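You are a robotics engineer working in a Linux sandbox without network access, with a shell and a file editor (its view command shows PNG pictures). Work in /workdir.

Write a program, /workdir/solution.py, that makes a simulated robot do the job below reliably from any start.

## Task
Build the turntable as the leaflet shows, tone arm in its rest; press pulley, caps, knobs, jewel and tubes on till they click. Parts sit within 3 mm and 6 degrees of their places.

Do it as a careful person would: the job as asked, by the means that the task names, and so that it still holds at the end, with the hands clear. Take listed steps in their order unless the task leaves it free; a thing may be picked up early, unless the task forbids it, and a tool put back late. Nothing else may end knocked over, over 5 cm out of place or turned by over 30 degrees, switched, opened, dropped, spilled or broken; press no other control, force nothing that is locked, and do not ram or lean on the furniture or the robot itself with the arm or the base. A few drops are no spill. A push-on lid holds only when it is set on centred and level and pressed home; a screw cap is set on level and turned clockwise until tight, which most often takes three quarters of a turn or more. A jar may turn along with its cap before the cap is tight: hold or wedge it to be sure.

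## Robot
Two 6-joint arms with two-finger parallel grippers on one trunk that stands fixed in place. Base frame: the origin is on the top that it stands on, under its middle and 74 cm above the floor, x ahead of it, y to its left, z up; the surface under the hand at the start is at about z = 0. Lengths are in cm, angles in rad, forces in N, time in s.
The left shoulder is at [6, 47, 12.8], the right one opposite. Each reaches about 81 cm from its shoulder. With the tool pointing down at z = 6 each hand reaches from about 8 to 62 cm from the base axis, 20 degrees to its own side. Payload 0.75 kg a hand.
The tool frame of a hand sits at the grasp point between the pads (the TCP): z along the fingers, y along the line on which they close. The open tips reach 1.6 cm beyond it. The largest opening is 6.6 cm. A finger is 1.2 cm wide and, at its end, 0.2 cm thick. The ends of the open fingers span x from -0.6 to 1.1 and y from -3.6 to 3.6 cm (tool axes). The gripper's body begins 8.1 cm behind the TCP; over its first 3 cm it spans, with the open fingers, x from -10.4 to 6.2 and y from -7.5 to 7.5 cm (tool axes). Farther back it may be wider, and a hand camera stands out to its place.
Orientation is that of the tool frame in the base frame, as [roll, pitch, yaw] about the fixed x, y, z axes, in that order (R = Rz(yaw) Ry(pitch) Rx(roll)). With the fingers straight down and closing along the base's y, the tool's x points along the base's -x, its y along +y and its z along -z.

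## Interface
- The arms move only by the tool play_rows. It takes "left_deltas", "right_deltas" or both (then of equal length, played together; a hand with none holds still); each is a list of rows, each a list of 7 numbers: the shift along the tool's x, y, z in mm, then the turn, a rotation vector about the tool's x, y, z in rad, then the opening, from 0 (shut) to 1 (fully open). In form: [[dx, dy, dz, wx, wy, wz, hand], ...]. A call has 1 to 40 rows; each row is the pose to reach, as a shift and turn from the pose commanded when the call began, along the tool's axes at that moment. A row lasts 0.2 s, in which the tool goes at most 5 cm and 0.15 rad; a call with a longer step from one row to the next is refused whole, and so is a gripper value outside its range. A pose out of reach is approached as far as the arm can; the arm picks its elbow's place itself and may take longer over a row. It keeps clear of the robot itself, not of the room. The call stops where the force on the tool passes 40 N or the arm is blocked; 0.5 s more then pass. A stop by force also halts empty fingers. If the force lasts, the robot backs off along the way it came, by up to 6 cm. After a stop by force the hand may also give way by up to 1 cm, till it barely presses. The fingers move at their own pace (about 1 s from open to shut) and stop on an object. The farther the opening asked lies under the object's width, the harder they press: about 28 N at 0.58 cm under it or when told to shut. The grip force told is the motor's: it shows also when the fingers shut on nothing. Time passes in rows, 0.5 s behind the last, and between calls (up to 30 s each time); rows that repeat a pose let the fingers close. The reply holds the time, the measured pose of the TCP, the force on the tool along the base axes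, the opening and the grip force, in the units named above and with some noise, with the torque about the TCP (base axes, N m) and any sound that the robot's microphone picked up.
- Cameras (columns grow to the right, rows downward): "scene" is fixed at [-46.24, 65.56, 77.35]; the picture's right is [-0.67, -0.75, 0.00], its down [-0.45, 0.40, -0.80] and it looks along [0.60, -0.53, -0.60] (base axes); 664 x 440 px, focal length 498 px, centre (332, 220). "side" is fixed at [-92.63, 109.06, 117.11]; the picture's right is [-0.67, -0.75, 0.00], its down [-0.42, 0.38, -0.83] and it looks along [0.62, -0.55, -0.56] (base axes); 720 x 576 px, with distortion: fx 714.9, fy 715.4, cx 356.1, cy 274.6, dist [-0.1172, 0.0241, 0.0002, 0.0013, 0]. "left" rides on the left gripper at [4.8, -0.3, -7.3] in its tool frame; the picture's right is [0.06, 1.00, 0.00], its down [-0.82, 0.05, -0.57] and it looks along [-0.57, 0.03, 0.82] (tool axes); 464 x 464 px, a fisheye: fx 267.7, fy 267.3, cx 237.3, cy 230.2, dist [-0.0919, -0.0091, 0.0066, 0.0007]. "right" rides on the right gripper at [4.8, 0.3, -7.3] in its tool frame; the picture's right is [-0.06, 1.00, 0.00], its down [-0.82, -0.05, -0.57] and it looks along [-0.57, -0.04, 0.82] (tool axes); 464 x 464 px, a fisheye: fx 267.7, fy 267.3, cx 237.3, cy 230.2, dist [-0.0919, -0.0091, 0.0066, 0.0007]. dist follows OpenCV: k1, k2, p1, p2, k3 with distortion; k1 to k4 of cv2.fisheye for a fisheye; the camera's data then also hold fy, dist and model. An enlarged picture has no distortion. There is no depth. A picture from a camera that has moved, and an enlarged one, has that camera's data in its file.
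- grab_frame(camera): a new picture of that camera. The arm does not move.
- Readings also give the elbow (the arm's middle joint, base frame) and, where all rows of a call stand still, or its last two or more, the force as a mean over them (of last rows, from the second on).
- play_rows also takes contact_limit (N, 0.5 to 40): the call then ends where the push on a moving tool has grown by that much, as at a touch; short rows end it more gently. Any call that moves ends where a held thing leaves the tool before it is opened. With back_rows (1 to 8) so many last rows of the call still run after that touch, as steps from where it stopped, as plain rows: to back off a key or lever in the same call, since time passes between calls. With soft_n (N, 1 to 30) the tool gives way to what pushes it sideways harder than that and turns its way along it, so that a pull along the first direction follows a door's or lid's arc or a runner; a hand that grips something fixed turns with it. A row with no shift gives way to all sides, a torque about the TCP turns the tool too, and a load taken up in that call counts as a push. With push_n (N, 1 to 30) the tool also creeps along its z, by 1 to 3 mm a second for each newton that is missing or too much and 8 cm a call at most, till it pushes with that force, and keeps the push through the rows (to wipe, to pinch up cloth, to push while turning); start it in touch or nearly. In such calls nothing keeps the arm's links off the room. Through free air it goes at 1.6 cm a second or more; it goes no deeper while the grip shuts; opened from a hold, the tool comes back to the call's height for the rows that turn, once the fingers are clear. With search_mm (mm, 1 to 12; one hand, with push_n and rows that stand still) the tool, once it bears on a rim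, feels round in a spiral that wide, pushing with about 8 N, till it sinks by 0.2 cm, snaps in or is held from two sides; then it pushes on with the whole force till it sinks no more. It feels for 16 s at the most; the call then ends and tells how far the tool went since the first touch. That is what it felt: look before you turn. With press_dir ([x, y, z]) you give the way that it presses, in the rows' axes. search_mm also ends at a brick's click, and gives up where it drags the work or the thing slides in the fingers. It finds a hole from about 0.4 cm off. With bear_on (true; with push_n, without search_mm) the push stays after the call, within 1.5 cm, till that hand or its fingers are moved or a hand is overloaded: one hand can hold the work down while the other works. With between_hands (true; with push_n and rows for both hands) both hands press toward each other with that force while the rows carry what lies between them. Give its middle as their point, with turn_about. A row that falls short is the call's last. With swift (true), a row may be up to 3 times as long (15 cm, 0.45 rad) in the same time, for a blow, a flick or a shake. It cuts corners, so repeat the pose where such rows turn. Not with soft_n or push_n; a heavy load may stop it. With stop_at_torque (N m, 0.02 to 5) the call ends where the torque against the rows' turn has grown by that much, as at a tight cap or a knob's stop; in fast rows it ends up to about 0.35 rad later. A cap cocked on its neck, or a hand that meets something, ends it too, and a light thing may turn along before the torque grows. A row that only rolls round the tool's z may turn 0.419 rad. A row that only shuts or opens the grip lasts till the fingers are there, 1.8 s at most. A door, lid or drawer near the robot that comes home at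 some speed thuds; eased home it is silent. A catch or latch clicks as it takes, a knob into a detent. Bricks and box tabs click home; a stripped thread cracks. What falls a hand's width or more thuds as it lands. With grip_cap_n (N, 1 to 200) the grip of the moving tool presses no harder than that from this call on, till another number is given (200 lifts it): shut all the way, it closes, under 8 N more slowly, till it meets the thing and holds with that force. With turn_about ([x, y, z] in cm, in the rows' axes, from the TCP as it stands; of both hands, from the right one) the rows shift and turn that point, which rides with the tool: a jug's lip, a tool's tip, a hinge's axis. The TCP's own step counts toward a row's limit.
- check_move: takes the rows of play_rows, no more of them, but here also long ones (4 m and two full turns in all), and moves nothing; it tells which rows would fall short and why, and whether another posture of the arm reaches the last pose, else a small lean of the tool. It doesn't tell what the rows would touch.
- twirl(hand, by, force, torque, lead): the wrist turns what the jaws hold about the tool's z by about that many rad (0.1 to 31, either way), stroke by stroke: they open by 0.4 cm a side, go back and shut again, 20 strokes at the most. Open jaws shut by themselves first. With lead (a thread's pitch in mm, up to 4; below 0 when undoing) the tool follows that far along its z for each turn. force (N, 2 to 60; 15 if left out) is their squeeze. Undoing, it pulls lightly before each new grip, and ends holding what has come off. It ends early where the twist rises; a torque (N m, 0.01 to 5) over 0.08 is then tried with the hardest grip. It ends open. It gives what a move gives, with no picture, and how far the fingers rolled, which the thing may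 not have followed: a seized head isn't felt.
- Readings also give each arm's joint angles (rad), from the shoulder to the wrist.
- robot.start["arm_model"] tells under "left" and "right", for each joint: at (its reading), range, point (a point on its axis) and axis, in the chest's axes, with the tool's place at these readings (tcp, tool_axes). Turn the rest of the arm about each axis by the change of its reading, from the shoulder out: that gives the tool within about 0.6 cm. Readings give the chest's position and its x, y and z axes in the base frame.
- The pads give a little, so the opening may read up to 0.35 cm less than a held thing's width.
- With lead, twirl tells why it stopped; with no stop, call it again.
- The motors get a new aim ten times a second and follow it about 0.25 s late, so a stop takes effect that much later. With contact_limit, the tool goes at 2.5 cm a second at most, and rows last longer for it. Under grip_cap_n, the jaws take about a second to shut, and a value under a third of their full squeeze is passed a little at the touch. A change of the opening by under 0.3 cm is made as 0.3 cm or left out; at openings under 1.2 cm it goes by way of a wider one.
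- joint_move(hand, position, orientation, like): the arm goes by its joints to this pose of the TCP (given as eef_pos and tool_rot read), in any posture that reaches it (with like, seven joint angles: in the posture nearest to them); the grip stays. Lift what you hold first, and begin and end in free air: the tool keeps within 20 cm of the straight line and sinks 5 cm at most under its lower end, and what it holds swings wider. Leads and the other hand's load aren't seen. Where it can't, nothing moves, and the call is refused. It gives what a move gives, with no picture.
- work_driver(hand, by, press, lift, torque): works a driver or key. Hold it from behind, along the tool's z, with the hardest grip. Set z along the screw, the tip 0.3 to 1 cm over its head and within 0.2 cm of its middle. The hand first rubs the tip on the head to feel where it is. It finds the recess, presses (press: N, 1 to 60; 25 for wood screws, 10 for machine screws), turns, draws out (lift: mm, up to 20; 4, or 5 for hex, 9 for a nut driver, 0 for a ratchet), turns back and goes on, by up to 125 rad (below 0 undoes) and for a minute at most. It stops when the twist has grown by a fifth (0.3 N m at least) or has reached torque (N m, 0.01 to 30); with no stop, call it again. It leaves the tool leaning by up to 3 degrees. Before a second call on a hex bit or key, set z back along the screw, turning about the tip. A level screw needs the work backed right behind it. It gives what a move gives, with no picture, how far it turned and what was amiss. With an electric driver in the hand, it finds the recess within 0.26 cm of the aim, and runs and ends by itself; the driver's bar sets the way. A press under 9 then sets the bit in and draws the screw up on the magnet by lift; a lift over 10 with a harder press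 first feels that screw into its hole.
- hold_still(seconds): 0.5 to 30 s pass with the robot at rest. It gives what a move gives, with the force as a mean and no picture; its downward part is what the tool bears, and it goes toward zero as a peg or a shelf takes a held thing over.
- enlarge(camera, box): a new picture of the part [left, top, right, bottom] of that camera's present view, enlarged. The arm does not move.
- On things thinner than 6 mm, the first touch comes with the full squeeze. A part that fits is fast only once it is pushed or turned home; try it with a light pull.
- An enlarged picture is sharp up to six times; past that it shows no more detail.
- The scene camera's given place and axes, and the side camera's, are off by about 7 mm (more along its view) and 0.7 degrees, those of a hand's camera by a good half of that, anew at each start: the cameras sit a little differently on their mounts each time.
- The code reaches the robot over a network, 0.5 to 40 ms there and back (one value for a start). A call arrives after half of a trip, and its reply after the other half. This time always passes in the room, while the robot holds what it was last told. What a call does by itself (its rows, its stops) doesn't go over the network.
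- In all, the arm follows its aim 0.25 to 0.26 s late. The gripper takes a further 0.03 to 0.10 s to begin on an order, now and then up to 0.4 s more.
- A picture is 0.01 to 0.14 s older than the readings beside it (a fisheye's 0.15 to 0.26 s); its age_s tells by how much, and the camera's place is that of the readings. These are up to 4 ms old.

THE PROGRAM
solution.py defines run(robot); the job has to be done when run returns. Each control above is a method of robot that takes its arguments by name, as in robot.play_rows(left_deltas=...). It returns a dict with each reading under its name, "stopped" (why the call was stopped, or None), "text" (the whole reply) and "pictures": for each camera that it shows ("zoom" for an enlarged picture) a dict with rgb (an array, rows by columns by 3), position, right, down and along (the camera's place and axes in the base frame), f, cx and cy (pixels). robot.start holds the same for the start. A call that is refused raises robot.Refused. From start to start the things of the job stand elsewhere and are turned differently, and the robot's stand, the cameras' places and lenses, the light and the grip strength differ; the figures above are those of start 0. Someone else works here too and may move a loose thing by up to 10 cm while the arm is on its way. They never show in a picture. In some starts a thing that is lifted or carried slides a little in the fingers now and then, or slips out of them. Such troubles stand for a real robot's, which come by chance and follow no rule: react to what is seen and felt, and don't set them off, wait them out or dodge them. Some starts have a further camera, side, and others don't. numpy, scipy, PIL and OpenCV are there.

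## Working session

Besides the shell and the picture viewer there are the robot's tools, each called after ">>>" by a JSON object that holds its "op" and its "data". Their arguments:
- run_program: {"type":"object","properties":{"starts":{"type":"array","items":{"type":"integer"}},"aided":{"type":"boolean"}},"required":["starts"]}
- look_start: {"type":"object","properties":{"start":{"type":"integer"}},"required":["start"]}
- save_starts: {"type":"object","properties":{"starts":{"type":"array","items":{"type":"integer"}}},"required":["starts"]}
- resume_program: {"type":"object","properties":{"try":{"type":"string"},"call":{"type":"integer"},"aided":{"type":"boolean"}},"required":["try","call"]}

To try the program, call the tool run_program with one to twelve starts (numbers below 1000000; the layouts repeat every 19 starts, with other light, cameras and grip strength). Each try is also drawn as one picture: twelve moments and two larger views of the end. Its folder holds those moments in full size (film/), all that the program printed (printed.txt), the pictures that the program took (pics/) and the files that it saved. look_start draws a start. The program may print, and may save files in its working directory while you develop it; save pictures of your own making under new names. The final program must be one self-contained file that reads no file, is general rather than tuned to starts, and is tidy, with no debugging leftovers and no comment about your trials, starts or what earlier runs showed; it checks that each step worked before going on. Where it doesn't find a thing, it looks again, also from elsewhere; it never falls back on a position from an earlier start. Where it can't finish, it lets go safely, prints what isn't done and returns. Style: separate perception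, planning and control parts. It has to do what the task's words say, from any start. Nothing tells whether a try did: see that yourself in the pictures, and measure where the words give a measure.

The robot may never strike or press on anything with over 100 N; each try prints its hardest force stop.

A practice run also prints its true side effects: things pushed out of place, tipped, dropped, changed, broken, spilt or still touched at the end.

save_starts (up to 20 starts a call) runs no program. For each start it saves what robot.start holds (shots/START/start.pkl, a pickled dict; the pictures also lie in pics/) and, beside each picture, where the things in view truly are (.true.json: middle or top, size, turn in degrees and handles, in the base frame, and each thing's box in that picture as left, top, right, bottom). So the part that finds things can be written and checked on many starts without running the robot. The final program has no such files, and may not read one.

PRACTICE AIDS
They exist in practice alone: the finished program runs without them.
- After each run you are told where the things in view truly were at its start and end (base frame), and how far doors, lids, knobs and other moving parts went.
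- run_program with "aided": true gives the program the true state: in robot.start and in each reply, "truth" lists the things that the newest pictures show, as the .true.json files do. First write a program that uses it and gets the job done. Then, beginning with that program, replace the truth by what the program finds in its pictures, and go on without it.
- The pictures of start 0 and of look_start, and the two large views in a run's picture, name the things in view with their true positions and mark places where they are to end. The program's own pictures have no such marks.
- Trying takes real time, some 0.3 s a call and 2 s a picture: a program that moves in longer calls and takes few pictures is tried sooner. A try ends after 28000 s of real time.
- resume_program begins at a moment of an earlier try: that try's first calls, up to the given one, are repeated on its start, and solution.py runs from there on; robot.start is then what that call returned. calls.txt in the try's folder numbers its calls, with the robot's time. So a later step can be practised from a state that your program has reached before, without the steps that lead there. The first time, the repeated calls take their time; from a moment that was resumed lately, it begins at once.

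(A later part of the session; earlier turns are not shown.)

```bash
cd /workdir && cat src/38_view* src/39_parts*
```

```text
# =============================================================================
# Perception: what a hand camera sees of the table
# =============================================================================

TABLE_SPREAD = np.array([0.1, 0.1, 0.7], np.float32)     # how far the table's hue strays from place to place


def hue(rgb):
    """Red and blue against green, and the brightness, all on a log scale."""
    level = np.log(rgb + 6.0)
    return np.stack([level[..., 0] - level[..., 1], level[..., 2] - level[..., 1], level.mean(-1)], -1)


def disc(radius):
    return cv2.getStructuringElement(cv2.MORPH_ELLIPSE, (2 * int(radius) + 1,) * 2)


def widened(mask, radius):
    return cv2.dilate(mask.astype(np.uint8), disc(radius)) > 0


def plane_hits(eye, rays, height=0.0):
    """Where rays meet a level plane; those that do not are cut off far away."""
    return eye + rays * ((height - eye[2]) / np.minimum(rays[..., 2:], -0.02))


def inside(points, area, margin=0.0):
    (x0, x1), (y0, y1) = area
    x, y = points[..., 0], points[..., 1]
    return (x > x0 + margin) & (x < x1 - margin) & (y > y0 + margin) & (y < y1 - margin)


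class View:
    """The full picture of a hand's camera, with the arm's readings at that time."""

    def __init__(self, model, read, opening, picture):
        self.model, self.read, self.opening, self.picture = model, read, opening, picture

    @property
    def side(self):
        return self.model.side

    @property
    def camera(self):
        return self.model.camera_at(self.read)

    @property
    def hand(self):
        """The hand, as a screen in the camera's way."""
        return fingers(round(self.opening, 2)) + HAND_BODY[:1], inverse(self.model.camera)

    def screens(self, solids):
        """The hand and some solids of the base frame, as screens."""
        return [self.hand, (solids, inverse(self.camera))]

    def table_hits(self, stride=1, height=0.0):
        """The points of the table behind a grid of pixels."""
        camera = self.camera
        return plane_hits(camera[:3, 3], self.picture.grid(stride) @ camera[:3, :3].T, height)

    def covered(self, solids, margin):
        """The pixels where any of the solids (in the base frame) show, widened by `margin` pixels."""
        hits = self.table_hits(2)
        mask = hidden_by(solids, self.camera[:3, 3], hits.reshape(-1, 3)).reshape(hits.shape[:2])
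        return widened(cv2.resize(mask.astype(np.uint8) * 255, tuple(self.picture.size)) > 127, margin)

    def clear(self):
        """The pixels that look past the hand."""
        solids, at = self.hand
        return self.picture.shows(10 * self.picture.grid(), 0.0) & ~self.covered(moved(solids, self.camera @ at), 7)

    def table_hue(self):
        """For each pixel, the hue that the bare table has thereabouts."""
        hues = hue(self.picture.smooth)
        bare = self.clear & inside(self.table_hits(), TABLE_AREA, 4.0)
        green = hues[bare & (hues[..., 0] < 0.05) & (hues[..., 1] < -0.08)]
        usual = np.median(green, 0) if len(green) else np.array([-0.15, -0.3, 4.6], np.float32)
        for width in (2.0, 1.0, 0.8):
            near = green[np.linalg.norm((green - usual) / TABLE_SPREAD, axis=1) < width]
            usual = near.mean(0) if len(near) else usual
        local = usual
        for _ in range(2):
            weight = ~widened(~bare | (np.linalg.norm((hues - local) / TABLE_SPREAD, axis=2) > 1), 2)
            weight = np.dstack([weight] * 3).astype(np.float32)
            total, share = (cv2.GaussianBlur(image, (0, 0), 14) for image in (hues * weight, weight))
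            local = (total + 0.01 * usual) / (share + 0.01)
        return local

    def hues(self, picture):
        """The hues of the full picture, or of an enlarged part of it, against that of the table."""
        return hue(picture.smooth) - values_at(self.table_hue, self.picture.project(picture.grid()))

    def odd(self):
        """The pixels that do not look like the bare table."""
        return np.linalg.norm(self.hues(self.picture) / TABLE_SPREAD, axis=2) > 1

    def sample(self, image, points, camera=None):
        """An image of the full picture's size at a grid of points in the base frame; 0 where it shows none."""
        local = apply(inverse(self.camera if camera is None else camera), points)
        pixels = np.where(self.picture.shows(local)[..., None], self.picture.project(local), -10.0)
        return cv2.remap(image.astype(np.float32), pixels.astype(np.float32), None, cv2.INTER_LINEAR)


def level_grid(area, cell, height=0.0):
    """Points of a level plane, in rows along x and columns along y."""
    x, y = (np.arange(low, high, cell) for low, high in area)
    return np.stack(np.broadcast_arrays(x[:, None], y[None, :], height), -1)


def best_placing(votes, grid, pattern, yaws):
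    """The score and pose at which `pattern(x, y)` gathers most votes on a level grid."""
    cell = grid[1, 0, 0] - grid[0, 0, 0]
    x, y = np.meshgrid(*[np.arange(-26.0, 26.01, cell)] * 2, indexing="ij")
    placings = []
    for yaw in yaws:
        c, s = math.cos(yaw), math.sin(yaw)
        scores = cv2.filter2D(votes, -1, pattern(x * c + y * s, y * c - x * s), borderType=cv2.BORDER_CONSTANT)
        best = np.unravel_index(np.argmax(scores), scores.shape)
        placings.append((scores[best] * cell ** 2, pose(grid[best], rot_z(yaw))))
    return max(placings, key=lambda placing: placing[0])


def sight_fingers(view, pictures):
    """Where the fingertips show: the tool's pose in the camera's frame."""
    solids, expected = fingers(round(view.opening, 2))[:2], inverse(view.model.camera)
    start = sweep(pictures[0], solids, expected, 0.9 * pictures[0].scale(expected[:3, 3]), slack=3)[1]
    start = pose(start[:3, 3], expected[:3, :3])
    return fit_edges(pictures, solids, start, firmness(0.35, 0.35), reaches=(12, 8, 5, 3, 2, 2), expected=expected)


def on_table(plinth):
    """A sighted pose of the plinth, set level on the table."""
    return pose((*plinth[:2, 3], DECK_HEIGHT), rot_z(yaw_of(plinth)))


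def sight_plinth(view, solids, plinth, doubt, screens=()):
    """Fit the plinth near the pose `plinth`, which may be off by `doubt` cm."""
    picture, screens = view.picture, [view.hand, *screens]
    expected = inverse(view.camera) @ plinth
    pixels = doubt * picture.scale(expected[:3, 3])
    starts = [expected @ pose(rotation=rot_z(turn)) for turn in np.radians([0, -3, 3, -6, 6]) if abs(turn) < 0.04 * doubt]
    swept = sorted((sweep(picture, solids, start, pixels, screens, slack=3) for start in starts), key=lambda s: -s[0])
    fits = [fit_edges([picture], solids, start, firmness(doubt, 1.5 * doubt), screens, (10, 8, 6, 4, 3, 2, 2))
            for _, start in swept[:2]]
    return max(fits, key=lambda fit: fit.support)


def sight_seat(view, solids, plinth, seat, screens):
    """Fit the plinth from close by, where it is already known within a few millimetres. Returns its pose and the fit."""
    local = pose((*seat.place, 0.0))
    solids, back = moved(solids, inverse(local)), inverse(view.camera)
    expected = back @ plinth @ local
    prior = in_axes(back[:3, :3], firmness((0.7, 0.7, 0.15), (0.3, 0.3, 1.5)))
    start = sweep(view.picture, solids, expected, 1.2 * view.picture.scale(expected[:3, 3]), screens, slack=3)[1]
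    fits = [fit_edges([view.picture], solids, at, prior, screens, (10, 7, 5, 3, 2, 2), expected) for at in (start, expected)]
    fit = max(fits, key=lambda fit: fit.support)
    return view.camera @ fit.pose @ inverse(local), fit


def discover_plinth(view, solids):
    """Look for the plinth's wooden deck anywhere on the table. Returns the best fit."""
    def deck(x, y):
        out = np.maximum(np.abs(x) - 17, np.abs(y) - 11)
        return (out < 0) - 0.5 * ((out > 0) & (out < 4))

    grid = level_grid(((-6.0, 66.0), (-50.0, 50.0)), 0.5, DECK_HEIGHT)
    wood = np.where(view.hues(view.picture)[..., 0] > 0.45, 1.0, -1.0 * ~view.odd)
    at = best_placing(view.sample(wood * view.clear, grid), grid, deck, np.radians(np.arange(0, 180, 4)))[1]
    return max((sight_plinth(view, solids, at @ pose(rotation=rot_z(turn)), 3.0) for turn in (0, math.pi)),
               key=lambda fit: fit.support)


def map_table(world, views):
    """Sets how far the table reaches and where the leaflet stands, from where these views show bare table."""
    def stand_foot(x, y):
        beside = np.maximum(-x, np.abs(y) - 21)
        return (x < 6) * ((beside < 0) - 1.0 * ((beside > 0) & (beside < 3)))

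    grid = level_grid(TABLE_AREA, 0.5)
    bare, odd = np.zeros(grid.shape[:2], bool), np.zeros(grid.shape[:2], bool)
    for view in views:
        steep = unit(view.camera[:3, 3] - grid)[..., 2] > 0.45
        open_to_view = view.clear & ~view.covered(world.things(), 4)
        bare |= steep & (view.sample(open_to_view & ~view.odd, grid) > 0.9)
        odd |= steep & (view.sample(open_to_view & view.odd, grid) > 0.9)
    bare = cv2.morphologyEx(bare.astype(np.uint8), cv2.MORPH_OPEN, disc(3)) > 0
    world.table = tuple((min(low, seen.min(initial=0.0)), max(high, seen.max(initial=0.0)))
                        for (low, high), seen in zip(SAFE_AREA, grid[bare].T))
    votes = np.where(bare, -1.0, odd) * inside(grid, ((38.0, world.table[0][1] - 2), world.table[1]))
    score, at = best_placing(votes.astype(np.float32), grid, stand_foot, np.radians(np.arange(-12, 12.1, 1.0)))
    if score > 280:
        world.stand = LEAFLET_STAND.moved(at)


# =============================================================================
# Perception: telling the parts apart
# =============================================================================

UPRIGHT, LYING, UPSIDE_DOWN = np.eye(3), rot_y(math.pi / 2), rot_y(math.pi)


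def resting(kind, rotation, place):
    """The pose of a part so turned that rests on the level of `place`, with its middle above that point."""
    offset = rotation @ kind.centre
    return pose(place - [offset[0], offset[1], (kind.points @ rotation[2]).min()], rotation)


def settled(kind, T):
    """A sighted pose, levelled to the nearest way in which the part can rest."""
    axis = T[:3, 2]
    if abs(axis[2]) > 0.7:
        rotation = turn_between(axis, UP * np.sign(axis[2])) @ T[:3, :3]
    else:
        rotation = rot_z(math.atan2(axis[1], axis[0])) @ LYING
        if kind.turns:
            rotation = rotation @ rot_z(math.pi / 2 * round(yaw_of(rotation.T @ T[:3, :3]) / (math.pi / 2)))
    return pose(apply(T, kind.centre) - rotation @ kind.centre, rotation)


def postures(kind, tumbled):
    """The ways a part may lie: as it comes in the kit, or also as it may after a fall."""
    count = max(24, 12 * round(kind.extent / 1.7)) if kind.turns else 24
    headings = [rot_z(2 * math.pi * k / count) for k in range(count)]
    standing = headings[:count // kind.turns if kind.turns else 1]
    lying = [heading @ LYING @ rot_z(turn) for heading in headings for turn in [0.0, math.pi / max(kind.turns, 1)][:1 + bool(kind.turns)]]
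    if not tumbled:
        return lying if kind is TUBE else standing
    return standing + [heading @ UPSIDE_DOWN for heading in standing] + ([] if kind is PLATTER else lying)


@dataclass
class Sighting:
    part: Part
    edges: float       # how well the outline, the colours and the bare ground about it bear it out, each 0 to 1
    colours: float
    ground: float

    @property
    def score(self):
        return self.edges ** 0.5 * self.colours ** 0.3 * self.ground ** 0.2


class Closeup:
    """An enlarged part of a view, in which parts are looked for. `others` are solids that may hide them."""

    def __init__(self, view, picture, others):
        self.view, self.picture, self.screens = view, picture, view.screens(others)
        self.camera = view.camera
        self.hues = view.hues(picture)
        self._suits = {}
        far = apply(self.camera, 90.0 * picture.grid(4))
        taken = hidden_by([solid for solid in others if solid.slim], self.camera[:3, 3], far.reshape(-1, 3))
        self.free = 1 - cv2.resize(taken.reshape(far.shape[:2]).astype(np.float32), tuple(picture.size))

    def suits(self, paint):
        """How well each pixel that shows no other part suits a paint, 0 to 1."""
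        if paint not in self._suits:
            middle, spread = PAINTS[paint]
            away = (((self.hues - np.float32(middle)) / np.float32(spread)) ** 2).sum(2)
            self._suits[paint] = self.free / (1 + (away / 6) ** 2)
        return self._suits[paint]

    def marks(self, kind, T):
        """The part's painted points that show when it is at T in the camera's frame, with their paints."""
        shown = ~hidden_by(kind.solids, inverse(T)[:3, 3], kind.painted)
        shown &= showing(self.picture, T, kind.painted, self.screens)
        return [(kind.painted[i], kind.paints[i]) for i in np.flatnonzero(shown)]

    def lay(self, kind, rotation, through, level):
        """The pose of a part resting on `level` whose middle shows in line with the point `through`."""
        eye = self.camera[:3, 3]
        height = apply(resting(kind, rotation, UP * level), kind.centre)[2]
        place = plane_hits(eye, unit(through - eye), height)
        return resting(kind, rotation, np.array([place[0], place[1], level]))

    def try_out(self, kind, rotation, through, level, reach):
        """Slides one posture over the picture within `reach` cm. Returns the score and where it suits best."""
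        T = inverse(self.camera) @ self.lay(kind, rotation, through, level)
        marks = [(point, self.suits(paint)) for point, paint in self.marks(kind, T)]
        score, T = sweep(self.picture, kind.solids, T, reach * self.picture.scale(T[:3, 3]), self.screens, 3, marks)
        return score, Part(kind, self.lay(kind, rotation, apply(self.camera @ T, kind.centre), level))

    def refine(self, part):
        """Fits a resting part closely and judges the fit."""
        kind, back = part.kind, inverse(self.camera)
        prior = in_axes(back[:3, :3], firmness((0.6, 0.6, 0.15), (0.7, 0.7, 8.0)))
        fit = fit_edges([self.picture], kind.solids, back @ part.pose, prior, self.screens, (12, 8, 5, 3, 2))
        whole = len(edges_in(self.picture, kind.solids, fit.pose)[0])
        in_picture = self.picture.shows(apply(fit.pose, kind.points)).mean() * fit.count / max(whole, 1)
        marks = self.marks(kind, fit.pose)
        colours = np.mean([self.value(self.suits(paint), apply(fit.pose, point)) for point, paint in marks] or [0.5])
        return Sighting(Part(kind, settled(kind, self.camera @ fit.pose)), fit.support * min(1.0, in_picture / 0.6),
                        float(colours), self.ground_about(kind, fit.pose, part.level))

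    def value(self, image, point):
        u, v = np.round(self.picture.project(point)).astype(int)
        return image[v, u]

    def ground_about(self, kind, T, level):
        """The share of bare ground in a ring round the part's outline."""
        outline = np.zeros(self.hues.shape[:2], np.uint8)
        for solid in kind.solids:
            corners = self.picture.project(apply(T, solid.surface(0.4)))
            cv2.fillConvexPoly(outline, cv2.convexHull(corners.clip(-2000, 2000).astype(np.int32)), 1)
        away = cv2.distanceTransform(1 - outline, cv2.DIST_L2, 3) / self.picture.scale(T[:3, 3])
        ring = np.argwhere((away > 0.2) & (away < 0.45))[::7]
        points = plane_hits(self.camera[:3, 3], self.picture.rays(ring[:, ::-1]) @ self.camera[:3, :3].T, level + 0.1)
        v, u = ring[showing(self.picture, inverse(self.camera), points, self.screens)].T
        ground = self.suits("black") if level > DECK_HEIGHT + 3.5 else np.maximum(self.suits("table"), self.suits("wood"))
        return float(ground[v, u].mean()) if len(v) else 0.3

    def recognise(self, kinds, through, reach, level=0.0, tumbled=False):
        """The sightings of parts of these kinds about the point `through`, the likeliest first."""
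        tries = [self.try_out(kind, rotation, through, level, reach)
                 for kind in kinds for rotation in postures(kind, tumbled)]
        chosen = []
        for _, part in sorted(tries, key=lambda entry: -entry[0]):
            if len(chosen) < 7 and sum(other.kind is part.kind for other in chosen) < (7 if len(kinds) == 1 else 3):
                chosen.append(part)
        return sorted(map(self.refine, chosen), key=lambda sighting: -sighting.score)


@dataclass
class Spot:
    """Something in a view that is not bare table and not a known thing."""
    point: np.ndarray
    radius: float
    whole: bool        # it lies free of the picture's rim and of the known things


def unexplained_spots(view, world, others):
    """`others` are the solids that are known to stand about."""
    hits = view.table_hits(height=1.0)
    eye = view.camera[:3, 3]
    searched = view.clear & inside(hits, world.table, 2.5) & ~view.covered(others, 4)
    searched &= unit(eye - hits)[..., 2] > 0.55
    odd = cv2.morphologyEx((view.odd & searched).astype(np.uint8), cv2.MORPH_OPEN, disc(1))
    count, labels = cv2.connectedComponents(cv2.morphologyEx(odd, cv2.MORPH_CLOSE, disc(3)))
    rim, spots = widened(~searched, 2), []
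    for label in range(1, count):
        patch = labels == label
        rays = unit(hits[patch] - eye)
        middle = plane_hits(eye, unit(rays.mean(0)), 1.0)
        distance = np.linalg.norm(middle - eye)
        radius = np.linalg.norm(rays - unit(middle - eye), axis=1).max() * distance
        inner = cv2.distanceTransform((patch & ~rim).astype(np.uint8), cv2.DIST_L2, 3) * distance / view.picture.focal[0]
        if inner.max() > 0.45 and radius < 13:
            spots.append(Spot(middle, radius, not (patch & rim).any()))
    return spots


def absent_parts(view, world, scenery):
    """The loose parts in whose places the view shows bare table. `scenery(part)` gives all the other solids."""
    absent, eye = [], view.camera[:3, 3]
    for part in world.loose:
        points = apply(part.pose, part.kind.points[::3])[None]
        if (part.level == 0.0 and unit(eye - part.centre)[2] > 0.7 and view.sample(view.clear, points).min() > 0.9
                and view.sample(view.odd, points).mean() < 0.1 and not hidden_by(scenery(part), eye, points[0]).any()):
            absent.append(part)
    return absent


def sight_held(view, load):
    """Fits a held part, which may have slid down or swung in the fingers. Returns its pose in the tool, and the fit."""
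    to_camera = inverse(view.model.camera)
    prior = in_axes(to_camera[:3, :3], firmness((0.2, 0.08, 0.12), (1.0, 2.5, 1.0)))
    down = view.model.camera[:3, :3] @ view.camera[2, :3] * -1.0
    best = None
    for slide, swing in itertools.product((0.0, 0.35, 0.7), (0.0, 0.2, -0.2)):
        start = pose(PINCH + slide * down, rot_y(swing)) @ pose(-PINCH) @ load.pose
        fit = fit_edges([view.picture], load.kind.solids, to_camera @ start, prior, [view.hand], (8, 6, 4, 3, 2, 2))
        if best is None or fit.support > best.support + 0.06:
            best = fit
    return view.model.camera @ best.pose, best


def sight_fitted(view, picture, world, seat):
    """Looks for a part on its seat. Returns its step from home in the base frame, or None if it is not there."""
    back = inverse(view.camera)
    others = PLINTH + [solid for other in world.filled if other is not seat for solid in other.solids]
    plinth = sight_seat(view, others, world.plinth, seat, [view.hand])[0]
    home, screens = plinth @ seat.pose, view.screens(moved(others, plinth))
    prior = in_axes(back[:3, :3], firmness((0.04, 0.04, 0.5), (2.0, 2.0, 3.0)))
    best, least = None, 0.2
    for height in np.arange(0.0, seat.mouth - seat.height + 0.4, 0.8):
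        fit = fit_edges([picture], seat.kind.solids, back @ shifted(home, UP * height), prior, screens, (12, 8, 6, 4, 3, 2))
        if fit.support > least and fit.count > 15:
            best, least = difference(view.camera @ fit.pose, home), max(fit.support + 0.1, 0.4)
    return best
```

```bash
cd /workdir && cat src/50_routes* src/55_moves*
```

```text
# =============================================================================
# Planning: clearance, routes and viewpoints
# =============================================================================

CRUISE_GAP = 2.0      # kept from everything between two places
LOWEST_CRUISE = 7.0   # of the empty hand above the table, which clears any part that is not where it was seen
LONGEST_REACH = 59.6  # from the shoulder to the wrist


class Hull:
    """What moves with the tool, in its frame: the fingers, the hand's body and any load."""

    BODY_POINTS = np.concatenate([solid.surface(1.5) for solid in HAND_BODY])
    GUARDED_BODY = np.concatenate([solid.edges(None, 1.0)[0] for solid in HAND_BODY[::2]])     # what the robot watches

    def __init__(self, opening, load=()):
        self.near = fingers(round(opening, 1)) + list(load)
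        self.points = np.concatenate([self.BODY_POINTS] + [solid.surface(0.6) for solid in self.near])
        self.guarded = np.concatenate([self.GUARDED_BODY] + [solid.corners for solid in self.near[:4]])
        self.loaded = bool(load)


def nearest(solids, points, most):
    """The least distance of the points from the solids, if that is less than `most`."""
    for solid in solids:
        close = points[((points - solid.centre) ** 2).sum(1) < (solid.extent + max(most, 0.0)) ** 2]
        if len(close):
            most = min(most, solid.distance(close).min())
    return most


class Obstacles:
    """All that one arm must keep clear of. Gaps are counted from the nearest that is safe for each kind of thing."""

    FOOTING = 0.3     # the fingertips may come this much nearer to what they reach down to

    def __init__(self, side, world, without=None):
        things = world.things(without)
        self.side, self.table = side, world.table
        self.points = np.concatenate([np.zeros((0, 3))] + [solid.surface(0.3) for solid in things if solid.slim])
        self.broad = moved([solid for solid in things if not solid.slim] + BASE_PLATES, pose(-self.FOOTING * UP))
        self.furniture = world.furniture() + other_arm(side)

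    def from_walls(self, points):
        (_, back), (right, left) = self.table
        return min(back - points[:, 0].max(), left - points[:, 1].max(), points[:, 1].min() - right)

    def gap(self, q, hull, most=CRUISE_GAP):
        """The clearance of the arm at these joint angles, up to `most`."""
        _, joints, T = joint_frames(self.side, q)
        hand = apply(T, hull.points)
        knee = SHOULDER[self.side] + 30.0 * rot_z(q[0]) @ rot_y(q[1])[:, 2]
        links = np.array([knee, *np.linspace(joints[2], joints[3], 6)])
        most = min(most, hand[:, 2].min() + self.FOOTING, self.from_walls(hand) - 1.0, self.from_walls(links) - 2.5)
        most = min(most, base_margin(self.side, apply(T, hull.guarded)) + 0.7)
        most = nearest(self.furniture, hand, most + 0.8) - 0.8
        most = nearest(self.furniture + self.broad, links, most + 4.0) - 4.0
        most = nearest(self.broad, hand, most)
        points = apply(inverse(T), self.points[np.abs(self.points - T[:3, 3]).max(1) < 24])
        most = nearest(hull.near, points, most)
        return nearest(HAND_BODY, points, most + 0.5) - 0.5


def straight(side, start, end, step=1.0):
    """Joint angles along a straight move of the tool, without its start."""
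    whole = difference(end, start)
    count = max(1, math.ceil(np.linalg.norm(whole[:3]) / step), math.ceil(np.linalg.norm(whole[3:]) / 0.05))
    return [joints_for(side, nudged(start, whole * k / count)) for k in range(1, count + 1)]


def raised(side, T, height, widest=math.inf):
    """T brought up to this height, and drawn in as far as the arm's length or `widest` asks."""
    T = shifted(T, UP * max(height - T[2, 3], 0.0))
    wrist = T[:3, 3] - WRIST_TO_TOOL * T[:3, 2] - SHOULDER[side]
    out = math.hypot(wrist[0], wrist[1])
    allowed = min(out, widest, math.sqrt(max(LONGEST_REACH ** 2 - wrist[2] ** 2, 1.0)))
    return shifted(T, wrist * [1, 1, 0] * (allowed / out - 1))


def route(obstacles, start, goal, hull):
    """Joint angles from `start` straight up, across at the least height that is clear, and straight down to `goal`."""
    side = obstacles.side
    ends = tool_pose(side, start), tool_pose(side, goal)
    lowest = min(T[2, 3] for T in ends)
    if not hull.loaded and np.linalg.norm((ends[0] - ends[1])[:2, 3]) > 3.0:
        lowest = max(lowest, *(T[2, 3] - apply(T, hull.points)[:, 2].min() + LOWEST_CRUISE for T in ends))
    options = [(height, widest) for widest in (math.inf, 42.0, 30.0) for height in np.arange(lowest, 36.0, 2.0)]
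    options.sort(key=lambda option: option[0] + max(60.0 - option[1], 0.0) / 3)
    best = (-math.inf, None)
    for height, widest in options:
        rises = [[q] + straight(side, T, raised(side, T, height)) for q, T in zip((start, goal), ends)]
        turns = [joints_for(side, raised(side, T, height, widest)) for T in ends]
        corners = [rises[0][-1], *turns, rises[1][-1]]
        across = [q for a, b in zip(corners, corners[1:]) for q in swing(side, a, b)]
        if not all(within_limits(q, 0.1) for q in turns):
            continue
        least = CRUISE_GAP
        for q in across[::-2] + [corners[0]]:
            least = obstacles.gap(q, hull, least)
            if least <= best[0]:
                break
        else:
            best = least, rises[0] + across + rises[1][::-1]
            if least > CRUISE_GAP - 1e-6:
                break
    return best[1] if best[0] > 0.2 else None


def swing(side, start, end):
    """Joint angles from `start` (left out) to `end`, all joints moving evenly."""
    count = math.ceil(np.abs((end - start) * [40, 40, 30, 14, 14, 8]).max() + 1e-9)
    return list(np.linspace(start, end, count + 1)[1:])


def paced(side, path, speed=3.6):
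    """The path in rows of at most `speed` cm that start and end gently."""
    poses = [tool_pose(side, q) for q in path]
    steps = [difference(b, a) for a, b in zip(poses, poses[1:])]
    along = np.cumsum([0.0] + [max(np.linalg.norm(step[:3]), 31 * np.linalg.norm(step[3:])) for step in steps])
    first, last, step = [0.0], [along[-1]], speed / 8
    while last[-1] - first[-1] > 2 * step:
        last.append(last[-1] - step)
        first.append(first[-1] + step)
        step = min(step * 1.8, speed)
    if last[-1] - first[-1] > step:
        first.append((first[-1] + last[-1]) / 2)
    return list(np.stack([np.interp(first[1:] + last[::-1], along, angles) for angles in np.transpose(path)], 1))


def parking(side):
    heading = -0.15 if side == "left" else 0.15
    return joints_for(side, hand_down(SHOULDER[side] * [1, 1, 0] + rot_z(heading) @ [25.0, 0.0, 27.0], heading))


def other_arm(side):
    """The solids of the other arm, which is parked while this one works."""
    other = SIDES[side == "left"]
    return whole_arm(other, parking(other))


def viewpoints(obstacles, camera, target, distances, leans=(-0.25, 0.0, 0.2, 0.4, 0.6), rolls=(0, 90, -90, 160, -160)):
    """Joint angles at which the hand's camera has `target` in the clear part of its picture, with lean and roll."""
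    side, hull = obstacles.side, Hull(FULL_OPENING)
    for distance, lean, roll in itertools.product(distances, leans, rolls):
        turn = hand_down(target, heading_to(side, target), lean)[:3, :3] @ rot_z(math.radians(roll))
        q = joints_for(side, pose(target - turn @ (camera[:3, 3] + distance * unit(np.array([-0.15, 0.0, 1.0]))), turn))
        if within_limits(q) and q[2] < 2.55 and obstacles.gap(q, hull) > CRUISE_GAP - 1e-6:
            yield q, lean, roll


class Coverage:
    """How badly each place on the table still needs to be looked at."""

    def __init__(self, world, about=None):
        self.world = world
        self.cells = level_grid(((2.0, 72.0), TABLE_AREA[1]), 2.0, 1.0)
        if about is None:
            self.need = np.where(inside(self.cells, ((0.0, 62.0), (-66.0, 72.0))), 1.0, 0.1)
        else:
            self.need = 0.003 + np.exp(-((self.cells - about)[..., :2] ** 2).sum(-1) / 300)
        self.tried = []

    def open_need(self):
        flat = self.cells.reshape(-1, 3)
        taken = np.min([solid.distance(flat - 0.7 * UP) for solid in self.world.furniture() + BASE_PLATES
                        + self.world.things()], 0) < 0.0
        return self.need * ~taken.reshape(self.need.shape) * inside(self.cells, self.world.table, 3.0)

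    def quality(self, view, q, solids):
        """How well each cell would show to the camera of `view` at these joint angles, 0 to 1."""
        camera = tool_pose(view.side, q) @ view.model.camera
        to_eye = camera[:3, 3] - self.cells
        worth = np.clip(4 * unit(to_eye)[..., 2] - 2.3, 0, 1) * np.clip((66 - np.linalg.norm(to_eye, axis=-1)) / 15, 0, 1)
        worth *= view.sample(~widened(~view.clear, 12), self.cells, camera) * view.picture.shows(
            apply(inverse(camera), self.cells), 14.0)
        worth[worth > 0] *= ~hidden_by(solids, camera[:3, 3], self.cells[worth > 0] - 0.9 * UP)
        return worth

    def best_view(self, views, obstacles, scenery):
        """The arm and joint angles for the next look. The arguments hold, by arm, any view of its camera,
        its obstacles and the solids that may stand in its camera's way."""
        need = self.open_need()
        target = self.cells[np.unravel_index(np.argmax(cv2.GaussianBlur(need, (0, 0), 3)), need.shape)]
        options = []
        for side in SIDES:
            for q, _, _ in viewpoints(obstacles[side], views[side].model.camera, target, (40.0, 28.0)):
                seen_before = sum(side == other and np.abs(q - past).max() < 0.3 for other, past in self.tried)
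                options.append(((need * self.quality(views[side], q, scenery[side])).sum() / 4 ** seen_before, side, q))
        self.need *= 1 - 0.3 * np.exp(-((self.cells - target) ** 2).sum(-1) / 100)
        return max(options, key=lambda option: option[0])[1:] if options else None

    def strike(self, view, solids, unknown):
        """Takes off what the view has shown, but for the places of the spots that are still unknown."""
        q = view.model.true_joints(view.read)
        self.tried.append((view.side, q))
        self.need *= 1 - 0.97 * self.quality(view, q, solids)
        for spot in unknown:
            close = np.linalg.norm(self.cells - spot.point, axis=-1) < 3.0
            self.need[close] = np.maximum(self.need[close], 3.0 / len(self.tried))


# =============================================================================
# Planning: how to hold a part, and by which moves to bring it to its seat
# =============================================================================

CLEARANCE = 1.1     # by which the fingers are opened wider than a part
AMPLE = 0.5         # clearance about the hand that leaves no worry
SLIGHT_TILTS = (0, 12, -12, 20, -20, 30, -30)
STEEP_TILTS = tuple(sign * tilt for tilt in (35, 42, 50, 58, 75, 90, 105, 125, 135, 145, 165, 180) for sign in (1, -1))


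@dataclass(frozen=True)
class Grip:
    """A way of holding a part: the arm, the place on the part, and the hand's tilt from its axis (degrees)."""
    side: str
    hold: Hold
    tilt: int

    @property
    def opening(self):
        return min(self.hold.width + CLEARANCE, FULL_OPENING)

    def tool(self, kind):
        """The tool's pose in the part's frame."""
        hold, tilt = self.hold, math.radians(self.tilt)
        overhang = 0.3 * abs(math.cos(tilt)) + 0.5 * abs(math.sin(tilt))
        height = max(hold.height + 0.3, min(hold.height, 0.2) + overhang)
        if abs(self.tilt) > 110:
            height = min(height, kind.height - 0.2 - overhang)
        return hand_down((0.0, hold.along, height), math.radians(hold.spin), tilt) @ pose(-PINCH)


@dataclass(frozen=True)
class Poke(Grip):
    """The shut fingertips poised over a part's top, with their lower corner near its axis."""
    POISE = 0.7
    opening = 0.0

    def tool(self, kind):
        tip = np.array([TIP_X + 0.37 * np.sign(self.tilt), 0.0, TIP_Z])
        return hand_down(UP * (kind.height + self.POISE), 0.0, math.radians(self.tilt)) @ pose(-tip)


@dataclass
class Stance:
    """The tool's pose for a grip on a part that rests somewhere, and how awkward that is."""
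    tool: np.ndarray
    gap: float
    cost: float
    confirmed: bool = False


class Station:
    """A pose in which a part rests, to be taken from or brought to. `rise` is the straight way above it."""

    def __init__(self, part, rise, obstacles):
        self.kind, self.pose, self.rise, self.obstacles = part.kind, part.pose, rise, obstacles
        self._stances = {}

    def stance(self, grip):
        """The best stance for this grip, or None."""
        if grip not in self._stances:
            self._stances[grip] = self.find_stances(grip)
        return next(iter(self._stances[grip]), None)

    def confirm(self, grip, in_reach):
        """Strikes off the best stances for a grip till the robot allows one. Returns whether the first stands."""
        stances, first = self._stances[grip], self.stance(grip)
        while stances and not stances[0].confirmed:
            stances[0].confirmed = in_reach(grip.side, stances[0].tool, grip.opening)
            if not stances[0].confirmed:
                stances.pop(0)
        return first.confirmed

    def find_stances(self, grip):
        kind, side, held = self.kind, grip.side, grip.tool(self.kind)
        options = []
        for turn in np.arange(kind.turns or 24) * 2 * math.pi / (kind.turns or 24):
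            tool = self.pose @ pose(rotation=rot_z(turn)) @ held
            if abs(tool[2, 1]) < 0.28 and tool[2, 2] < -0.5:
                q, above = joints_for(side, tool), joints_for(side, shifted(tool, UP * self.rise))
                if within_limits(q) and within_limits(above) and np.abs(q - above).max() < 1.0:
                    leaning = 2 * math.acos(min(1.0, -tool[2, 2])) ** 2 + 10 * tool[2, 1] ** 2
                    options.append((posture_cost(q) + leaning, tool))
        hull, obstacles, stances = Hull(grip.opening), self.obstacles[side], []
        for cost, tool in sorted(options, key=lambda option: option[0]):
            gap = 1.0
            for height in (0.0, 1.5, 3.5, 6.0, 9.0):
                if gap > 0.2:
                    gap = obstacles.gap(joints_for(side, raised(side, tool, tool[2, 3] + height)), hull, gap)
            if gap > 0.2:
                stances.append(Stance(tool, gap, cost + 1.5 * (1.0 - gap) ** 3))
            if len(stances) >= 6 and min(stance.cost for stance in stances) <= cost:
                break
        return sorted(stances, key=lambda stance: stance.cost)[:8]


def posture_cost(q):
    """Small for joints that are well within their limits, an elbow that is bent and a hand that is not rolled far."""
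    margin = np.minimum(q - JOINT_LOW, JOINT_HIGH - q)
    return float(3 * (np.maximum(0.3 - margin, 0) ** 2).sum() + 6 * max(0.98 - q[2], 0.0) ** 2 + 0.02 * q[5] ** 2)


@dataclass
class Move:
    """One pick and place. `seat` is None if the part is only put down to be taken anew."""
    part: Part
    grip: Grip
    pick: np.ndarray      # the tool's poses
    place: np.ndarray
    seat: Seat
    cost: float           # of this move and those that must follow


Link = collections.namedtuple("Link", "cost grip start end")


class Planner:
    """Finds the cheapest chain of moves that brings a part to its seat, by way of free places if need be.

    `in_reach` tells whether the robot allows a tool pose; `failures` counts the vain attempts with each grip.
    """

    MOVE_COST = 1.0

    def __init__(self, world, part, in_reach, failures):
        self.world, self.part, self.kind = world, part, part.kind
        self.in_reach, self.failures = in_reach, failures
        self.obstacles = {side: Obstacles(side, world, part) for side in SIDES}
        self.start = Station(part, 1.5, self.obstacles)
        self.levels = (0.0, DECK_HEIGHT)
        self.upright = part.pose[2, 2] > 0.7
        tilts = SLIGHT_TILTS + (() if self.upright else STEEP_TILTS)
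        self.grips = [Grip(side, hold, tilt) for tilt in tilts for side in SIDES for hold in self.kind.holds]

    def room_to_take(self):
        """The best clearance with which the part can be taken, up to what is ample."""
        room = 0.0
        for grip in self.grips:
            if room < AMPLE and self.start.stance(grip) and self.start.confirm(grip, self.in_reach):
                room = max(room, min(self.start.stance(grip).gap, AMPLE))
        return room

    def best_poke(self):
        """The best way to press the part down from above, and the tool's pose poised for it; or None."""
        pokes = [Poke(side, None, tilt) for tilt in SLIGHT_TILTS + (40,) for side in SIDES]
        while pokes := [poke for poke in pokes if self.start.stance(poke)]:
            poke = min(pokes, key=lambda poke: self.start.stance(poke).cost + 0.5 * self.failures[poke])
            if self.start.confirm(poke, self.in_reach):
                return poke, self.start.stance(poke).tool
        return None

    def move_aside(self, now, seat):
        """A move that can be made in the world `now`, and leaves the part where it can be taken in this one."""
        self.start = Station(self.part, 1.5, {side: Obstacles(side, now, self.part) for side in SIDES})
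        self.levels = (0.0,)
        return self.first_move(seat, direct=False)

    def first_move(self, seat, direct=True):
        goal = Station(Part(self.kind, self.world.plinth @ seat.pose), seat.mouth - seat.height + 1.0, self.obstacles)
        while chain := self.cheapest_chain(self.start, goal, direct):
            if all(station.confirm(link.grip, self.in_reach) for link in chain for station in (link.start, link.end)):
                _, grip, start, end = chain[0]
                return Move(self.part, grip, start.stance(grip).tool, end.stance(grip).tool,
                            seat if end is goal else None, sum(link.cost for link in chain))
        return None

    def cheapest_chain(self, start, goal, direct):
        best, least, visited = None, 30.0, set()
        queue = [(0.0, start, [])]
        while queue:
            queue.sort(key=lambda entry: entry[0])
            spent, here, chain = queue.pop(0)
            if (direct or chain) and (last := self.link(here, goal, least - spent, fitting=True)):
                best, least = chain + [last], spent + last.cost
            if least - spent > 2 * self.MOVE_COST + (0.0 if self.upright else 2.0):
                for stop in self.free_stations:
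                    if stop not in visited and (step := self.link(here, stop, least - spent - self.MOVE_COST)):
                        visited.add(stop)
                        queue.append((spent + step.cost, stop, chain + [step]))
        return best

    def link(self, start, end, limit, fitting=False):
        """The cheapest single move between two stations that costs less than `limit`, or None."""
        best = None
        for grip in self.grips:
            cost = self.MOVE_COST + 0.3 * self.failures[grip]
            if grip.hold.along:
                cost += math.inf if fitting else 0.6
            leaning = sum(2 * math.radians(grip.tilt if at.pose[2, 2] > 0 else 180 - abs(grip.tilt)) ** 2
                          for at in (start, end) if abs(at.pose[2, 2]) > 0.7)
            if cost + leaning < limit and start.stance(grip) and end.stance(grip):
                cost += start.stance(grip).cost + end.stance(grip).cost
                if cost < limit:
                    limit, best = cost, Link(cost, grip, start, end)
        return best

    def free_stations(self):
        """Free places for the part, in each useful posture."""
        headings = [rot_z(k * math.pi / 3) for k in range(6)]
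        rotations = headings if self.kind.turns else [UPRIGHT]
        if not self.upright:
            rotations = rotations + [heading @ LYING for heading in headings]
        return [Station(Part(self.kind, at), 1.5, self.obstacles)
                for at in free_poses(self.world, self.part, rotations, self.levels)]


def free_poses(world, part, rotations, levels):
    """For each rotation a few roomy poses of the part: handy for the one arm, for the other, or for both."""
    solids = world.things(part)[1:] + world.furniture() + BASE_PLATES
    grids = np.array([level_grid(((4.0, 60.0), (-56.0, 56.0)), 1.0, level) for level in levels])
    beyond_deck = world.beyond_deck(grids)
    room = np.where(grids[..., 2] > 1.0, 0.5 - beyond_deck, beyond_deck - 0.5)
    for solid, height in itertools.product(solids, (-0.1, 0.5, 2.0, 4.0)):
        room = np.minimum(room, solid.distance(grids + UP * height))
    away = np.array([np.linalg.norm((grids - SHOULDER[side])[..., :2], axis=-1) for side in SIDES])
    cramped = np.maximum(18.0 - np.linalg.norm(grids[..., :2], axis=-1), 0.0)
    for rotation in rotations:
        footprint = np.zeros((25, 25), np.uint8)
        footprint[tuple(np.round((part.kind.points - part.kind.centre) @ rotation[:2].T).astype(int).T + 12)] = 1
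        spare = np.array([cv2.erode(layer, footprint, borderValue=0.0) for layer in room])
        for awkward in (np.abs(away - 38).max(0), *np.abs(away - 38)):
            cost = np.where(spare > 1.8, 0.25 * np.maximum(awkward, 8) + 0.5 * cramped - np.minimum(spare, 6.0), np.inf)
            for _ in range(3):
                if np.isfinite(cost.min()):
                    place = grids[np.unravel_index(np.argmin(cost), cost.shape)]
                    cost[np.linalg.norm(grids - place, axis=-1) < 7] = np.inf
                    yield resting(part.kind, rotation, place)


def next_move(world, seat, in_reach, failures):
    """The next move towards filling a seat, or None. Parts that would be hemmed in later are moved aside first."""
    for part in world.loose:
        if not part.stays_in_reach:
            room = Planner(world.when_due(part.kind, True)[0], part, in_reach, failures).room_to_take()
            part.stays_in_reach = room >= AMPLE or (room > 0 and room + 0.2 > Planner(
                world, part, in_reach, failures).room_to_take())
        if not part.stays_in_reach and part.kind is not seat.kind:
            later, its_seat = world.when_due(part.kind, False)
            if move := Planner(later, part, in_reach, failures).move_aside(world, its_seat):
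                return move
    parts = [part for part in world.loose if part.kind is seat.kind]
    moves = [Planner(world, part, in_reach, failures).first_move(seat) for part in parts]
    return min(filter(None, moves), key=lambda move: (move.part.stays_in_reach, move.cost), default=None)


class Approach:
    """The straight way down of a held part to the pose `at`, turned as little as can be from how it is held now."""

    def __init__(self, at, load, tool):
        now, turns = (tool @ load.pose)[:3, :3], load.kind.turns
        options = [at[:3, :3] @ rot_z(2 * math.pi * k / turns) for k in range(turns)]
        options = options or [turn_between(now[:, 2], at[:3, 2]) @ now]
        self.home = pose(at[:3, 3], max(options, key=lambda rotation: np.trace(rotation @ now.T)))
        self.held = load.pose

    def tool(self, height):
        """The tool's pose with the part so high above its home."""
        return shifted(self.home, UP * height) @ inverse(self.held)

    def foot(self, tool):
        return (tool @ self.held)[:3, 3]

    def height(self, tool):
        return self.foot(tool)[2] - self.home[2, 3]
```

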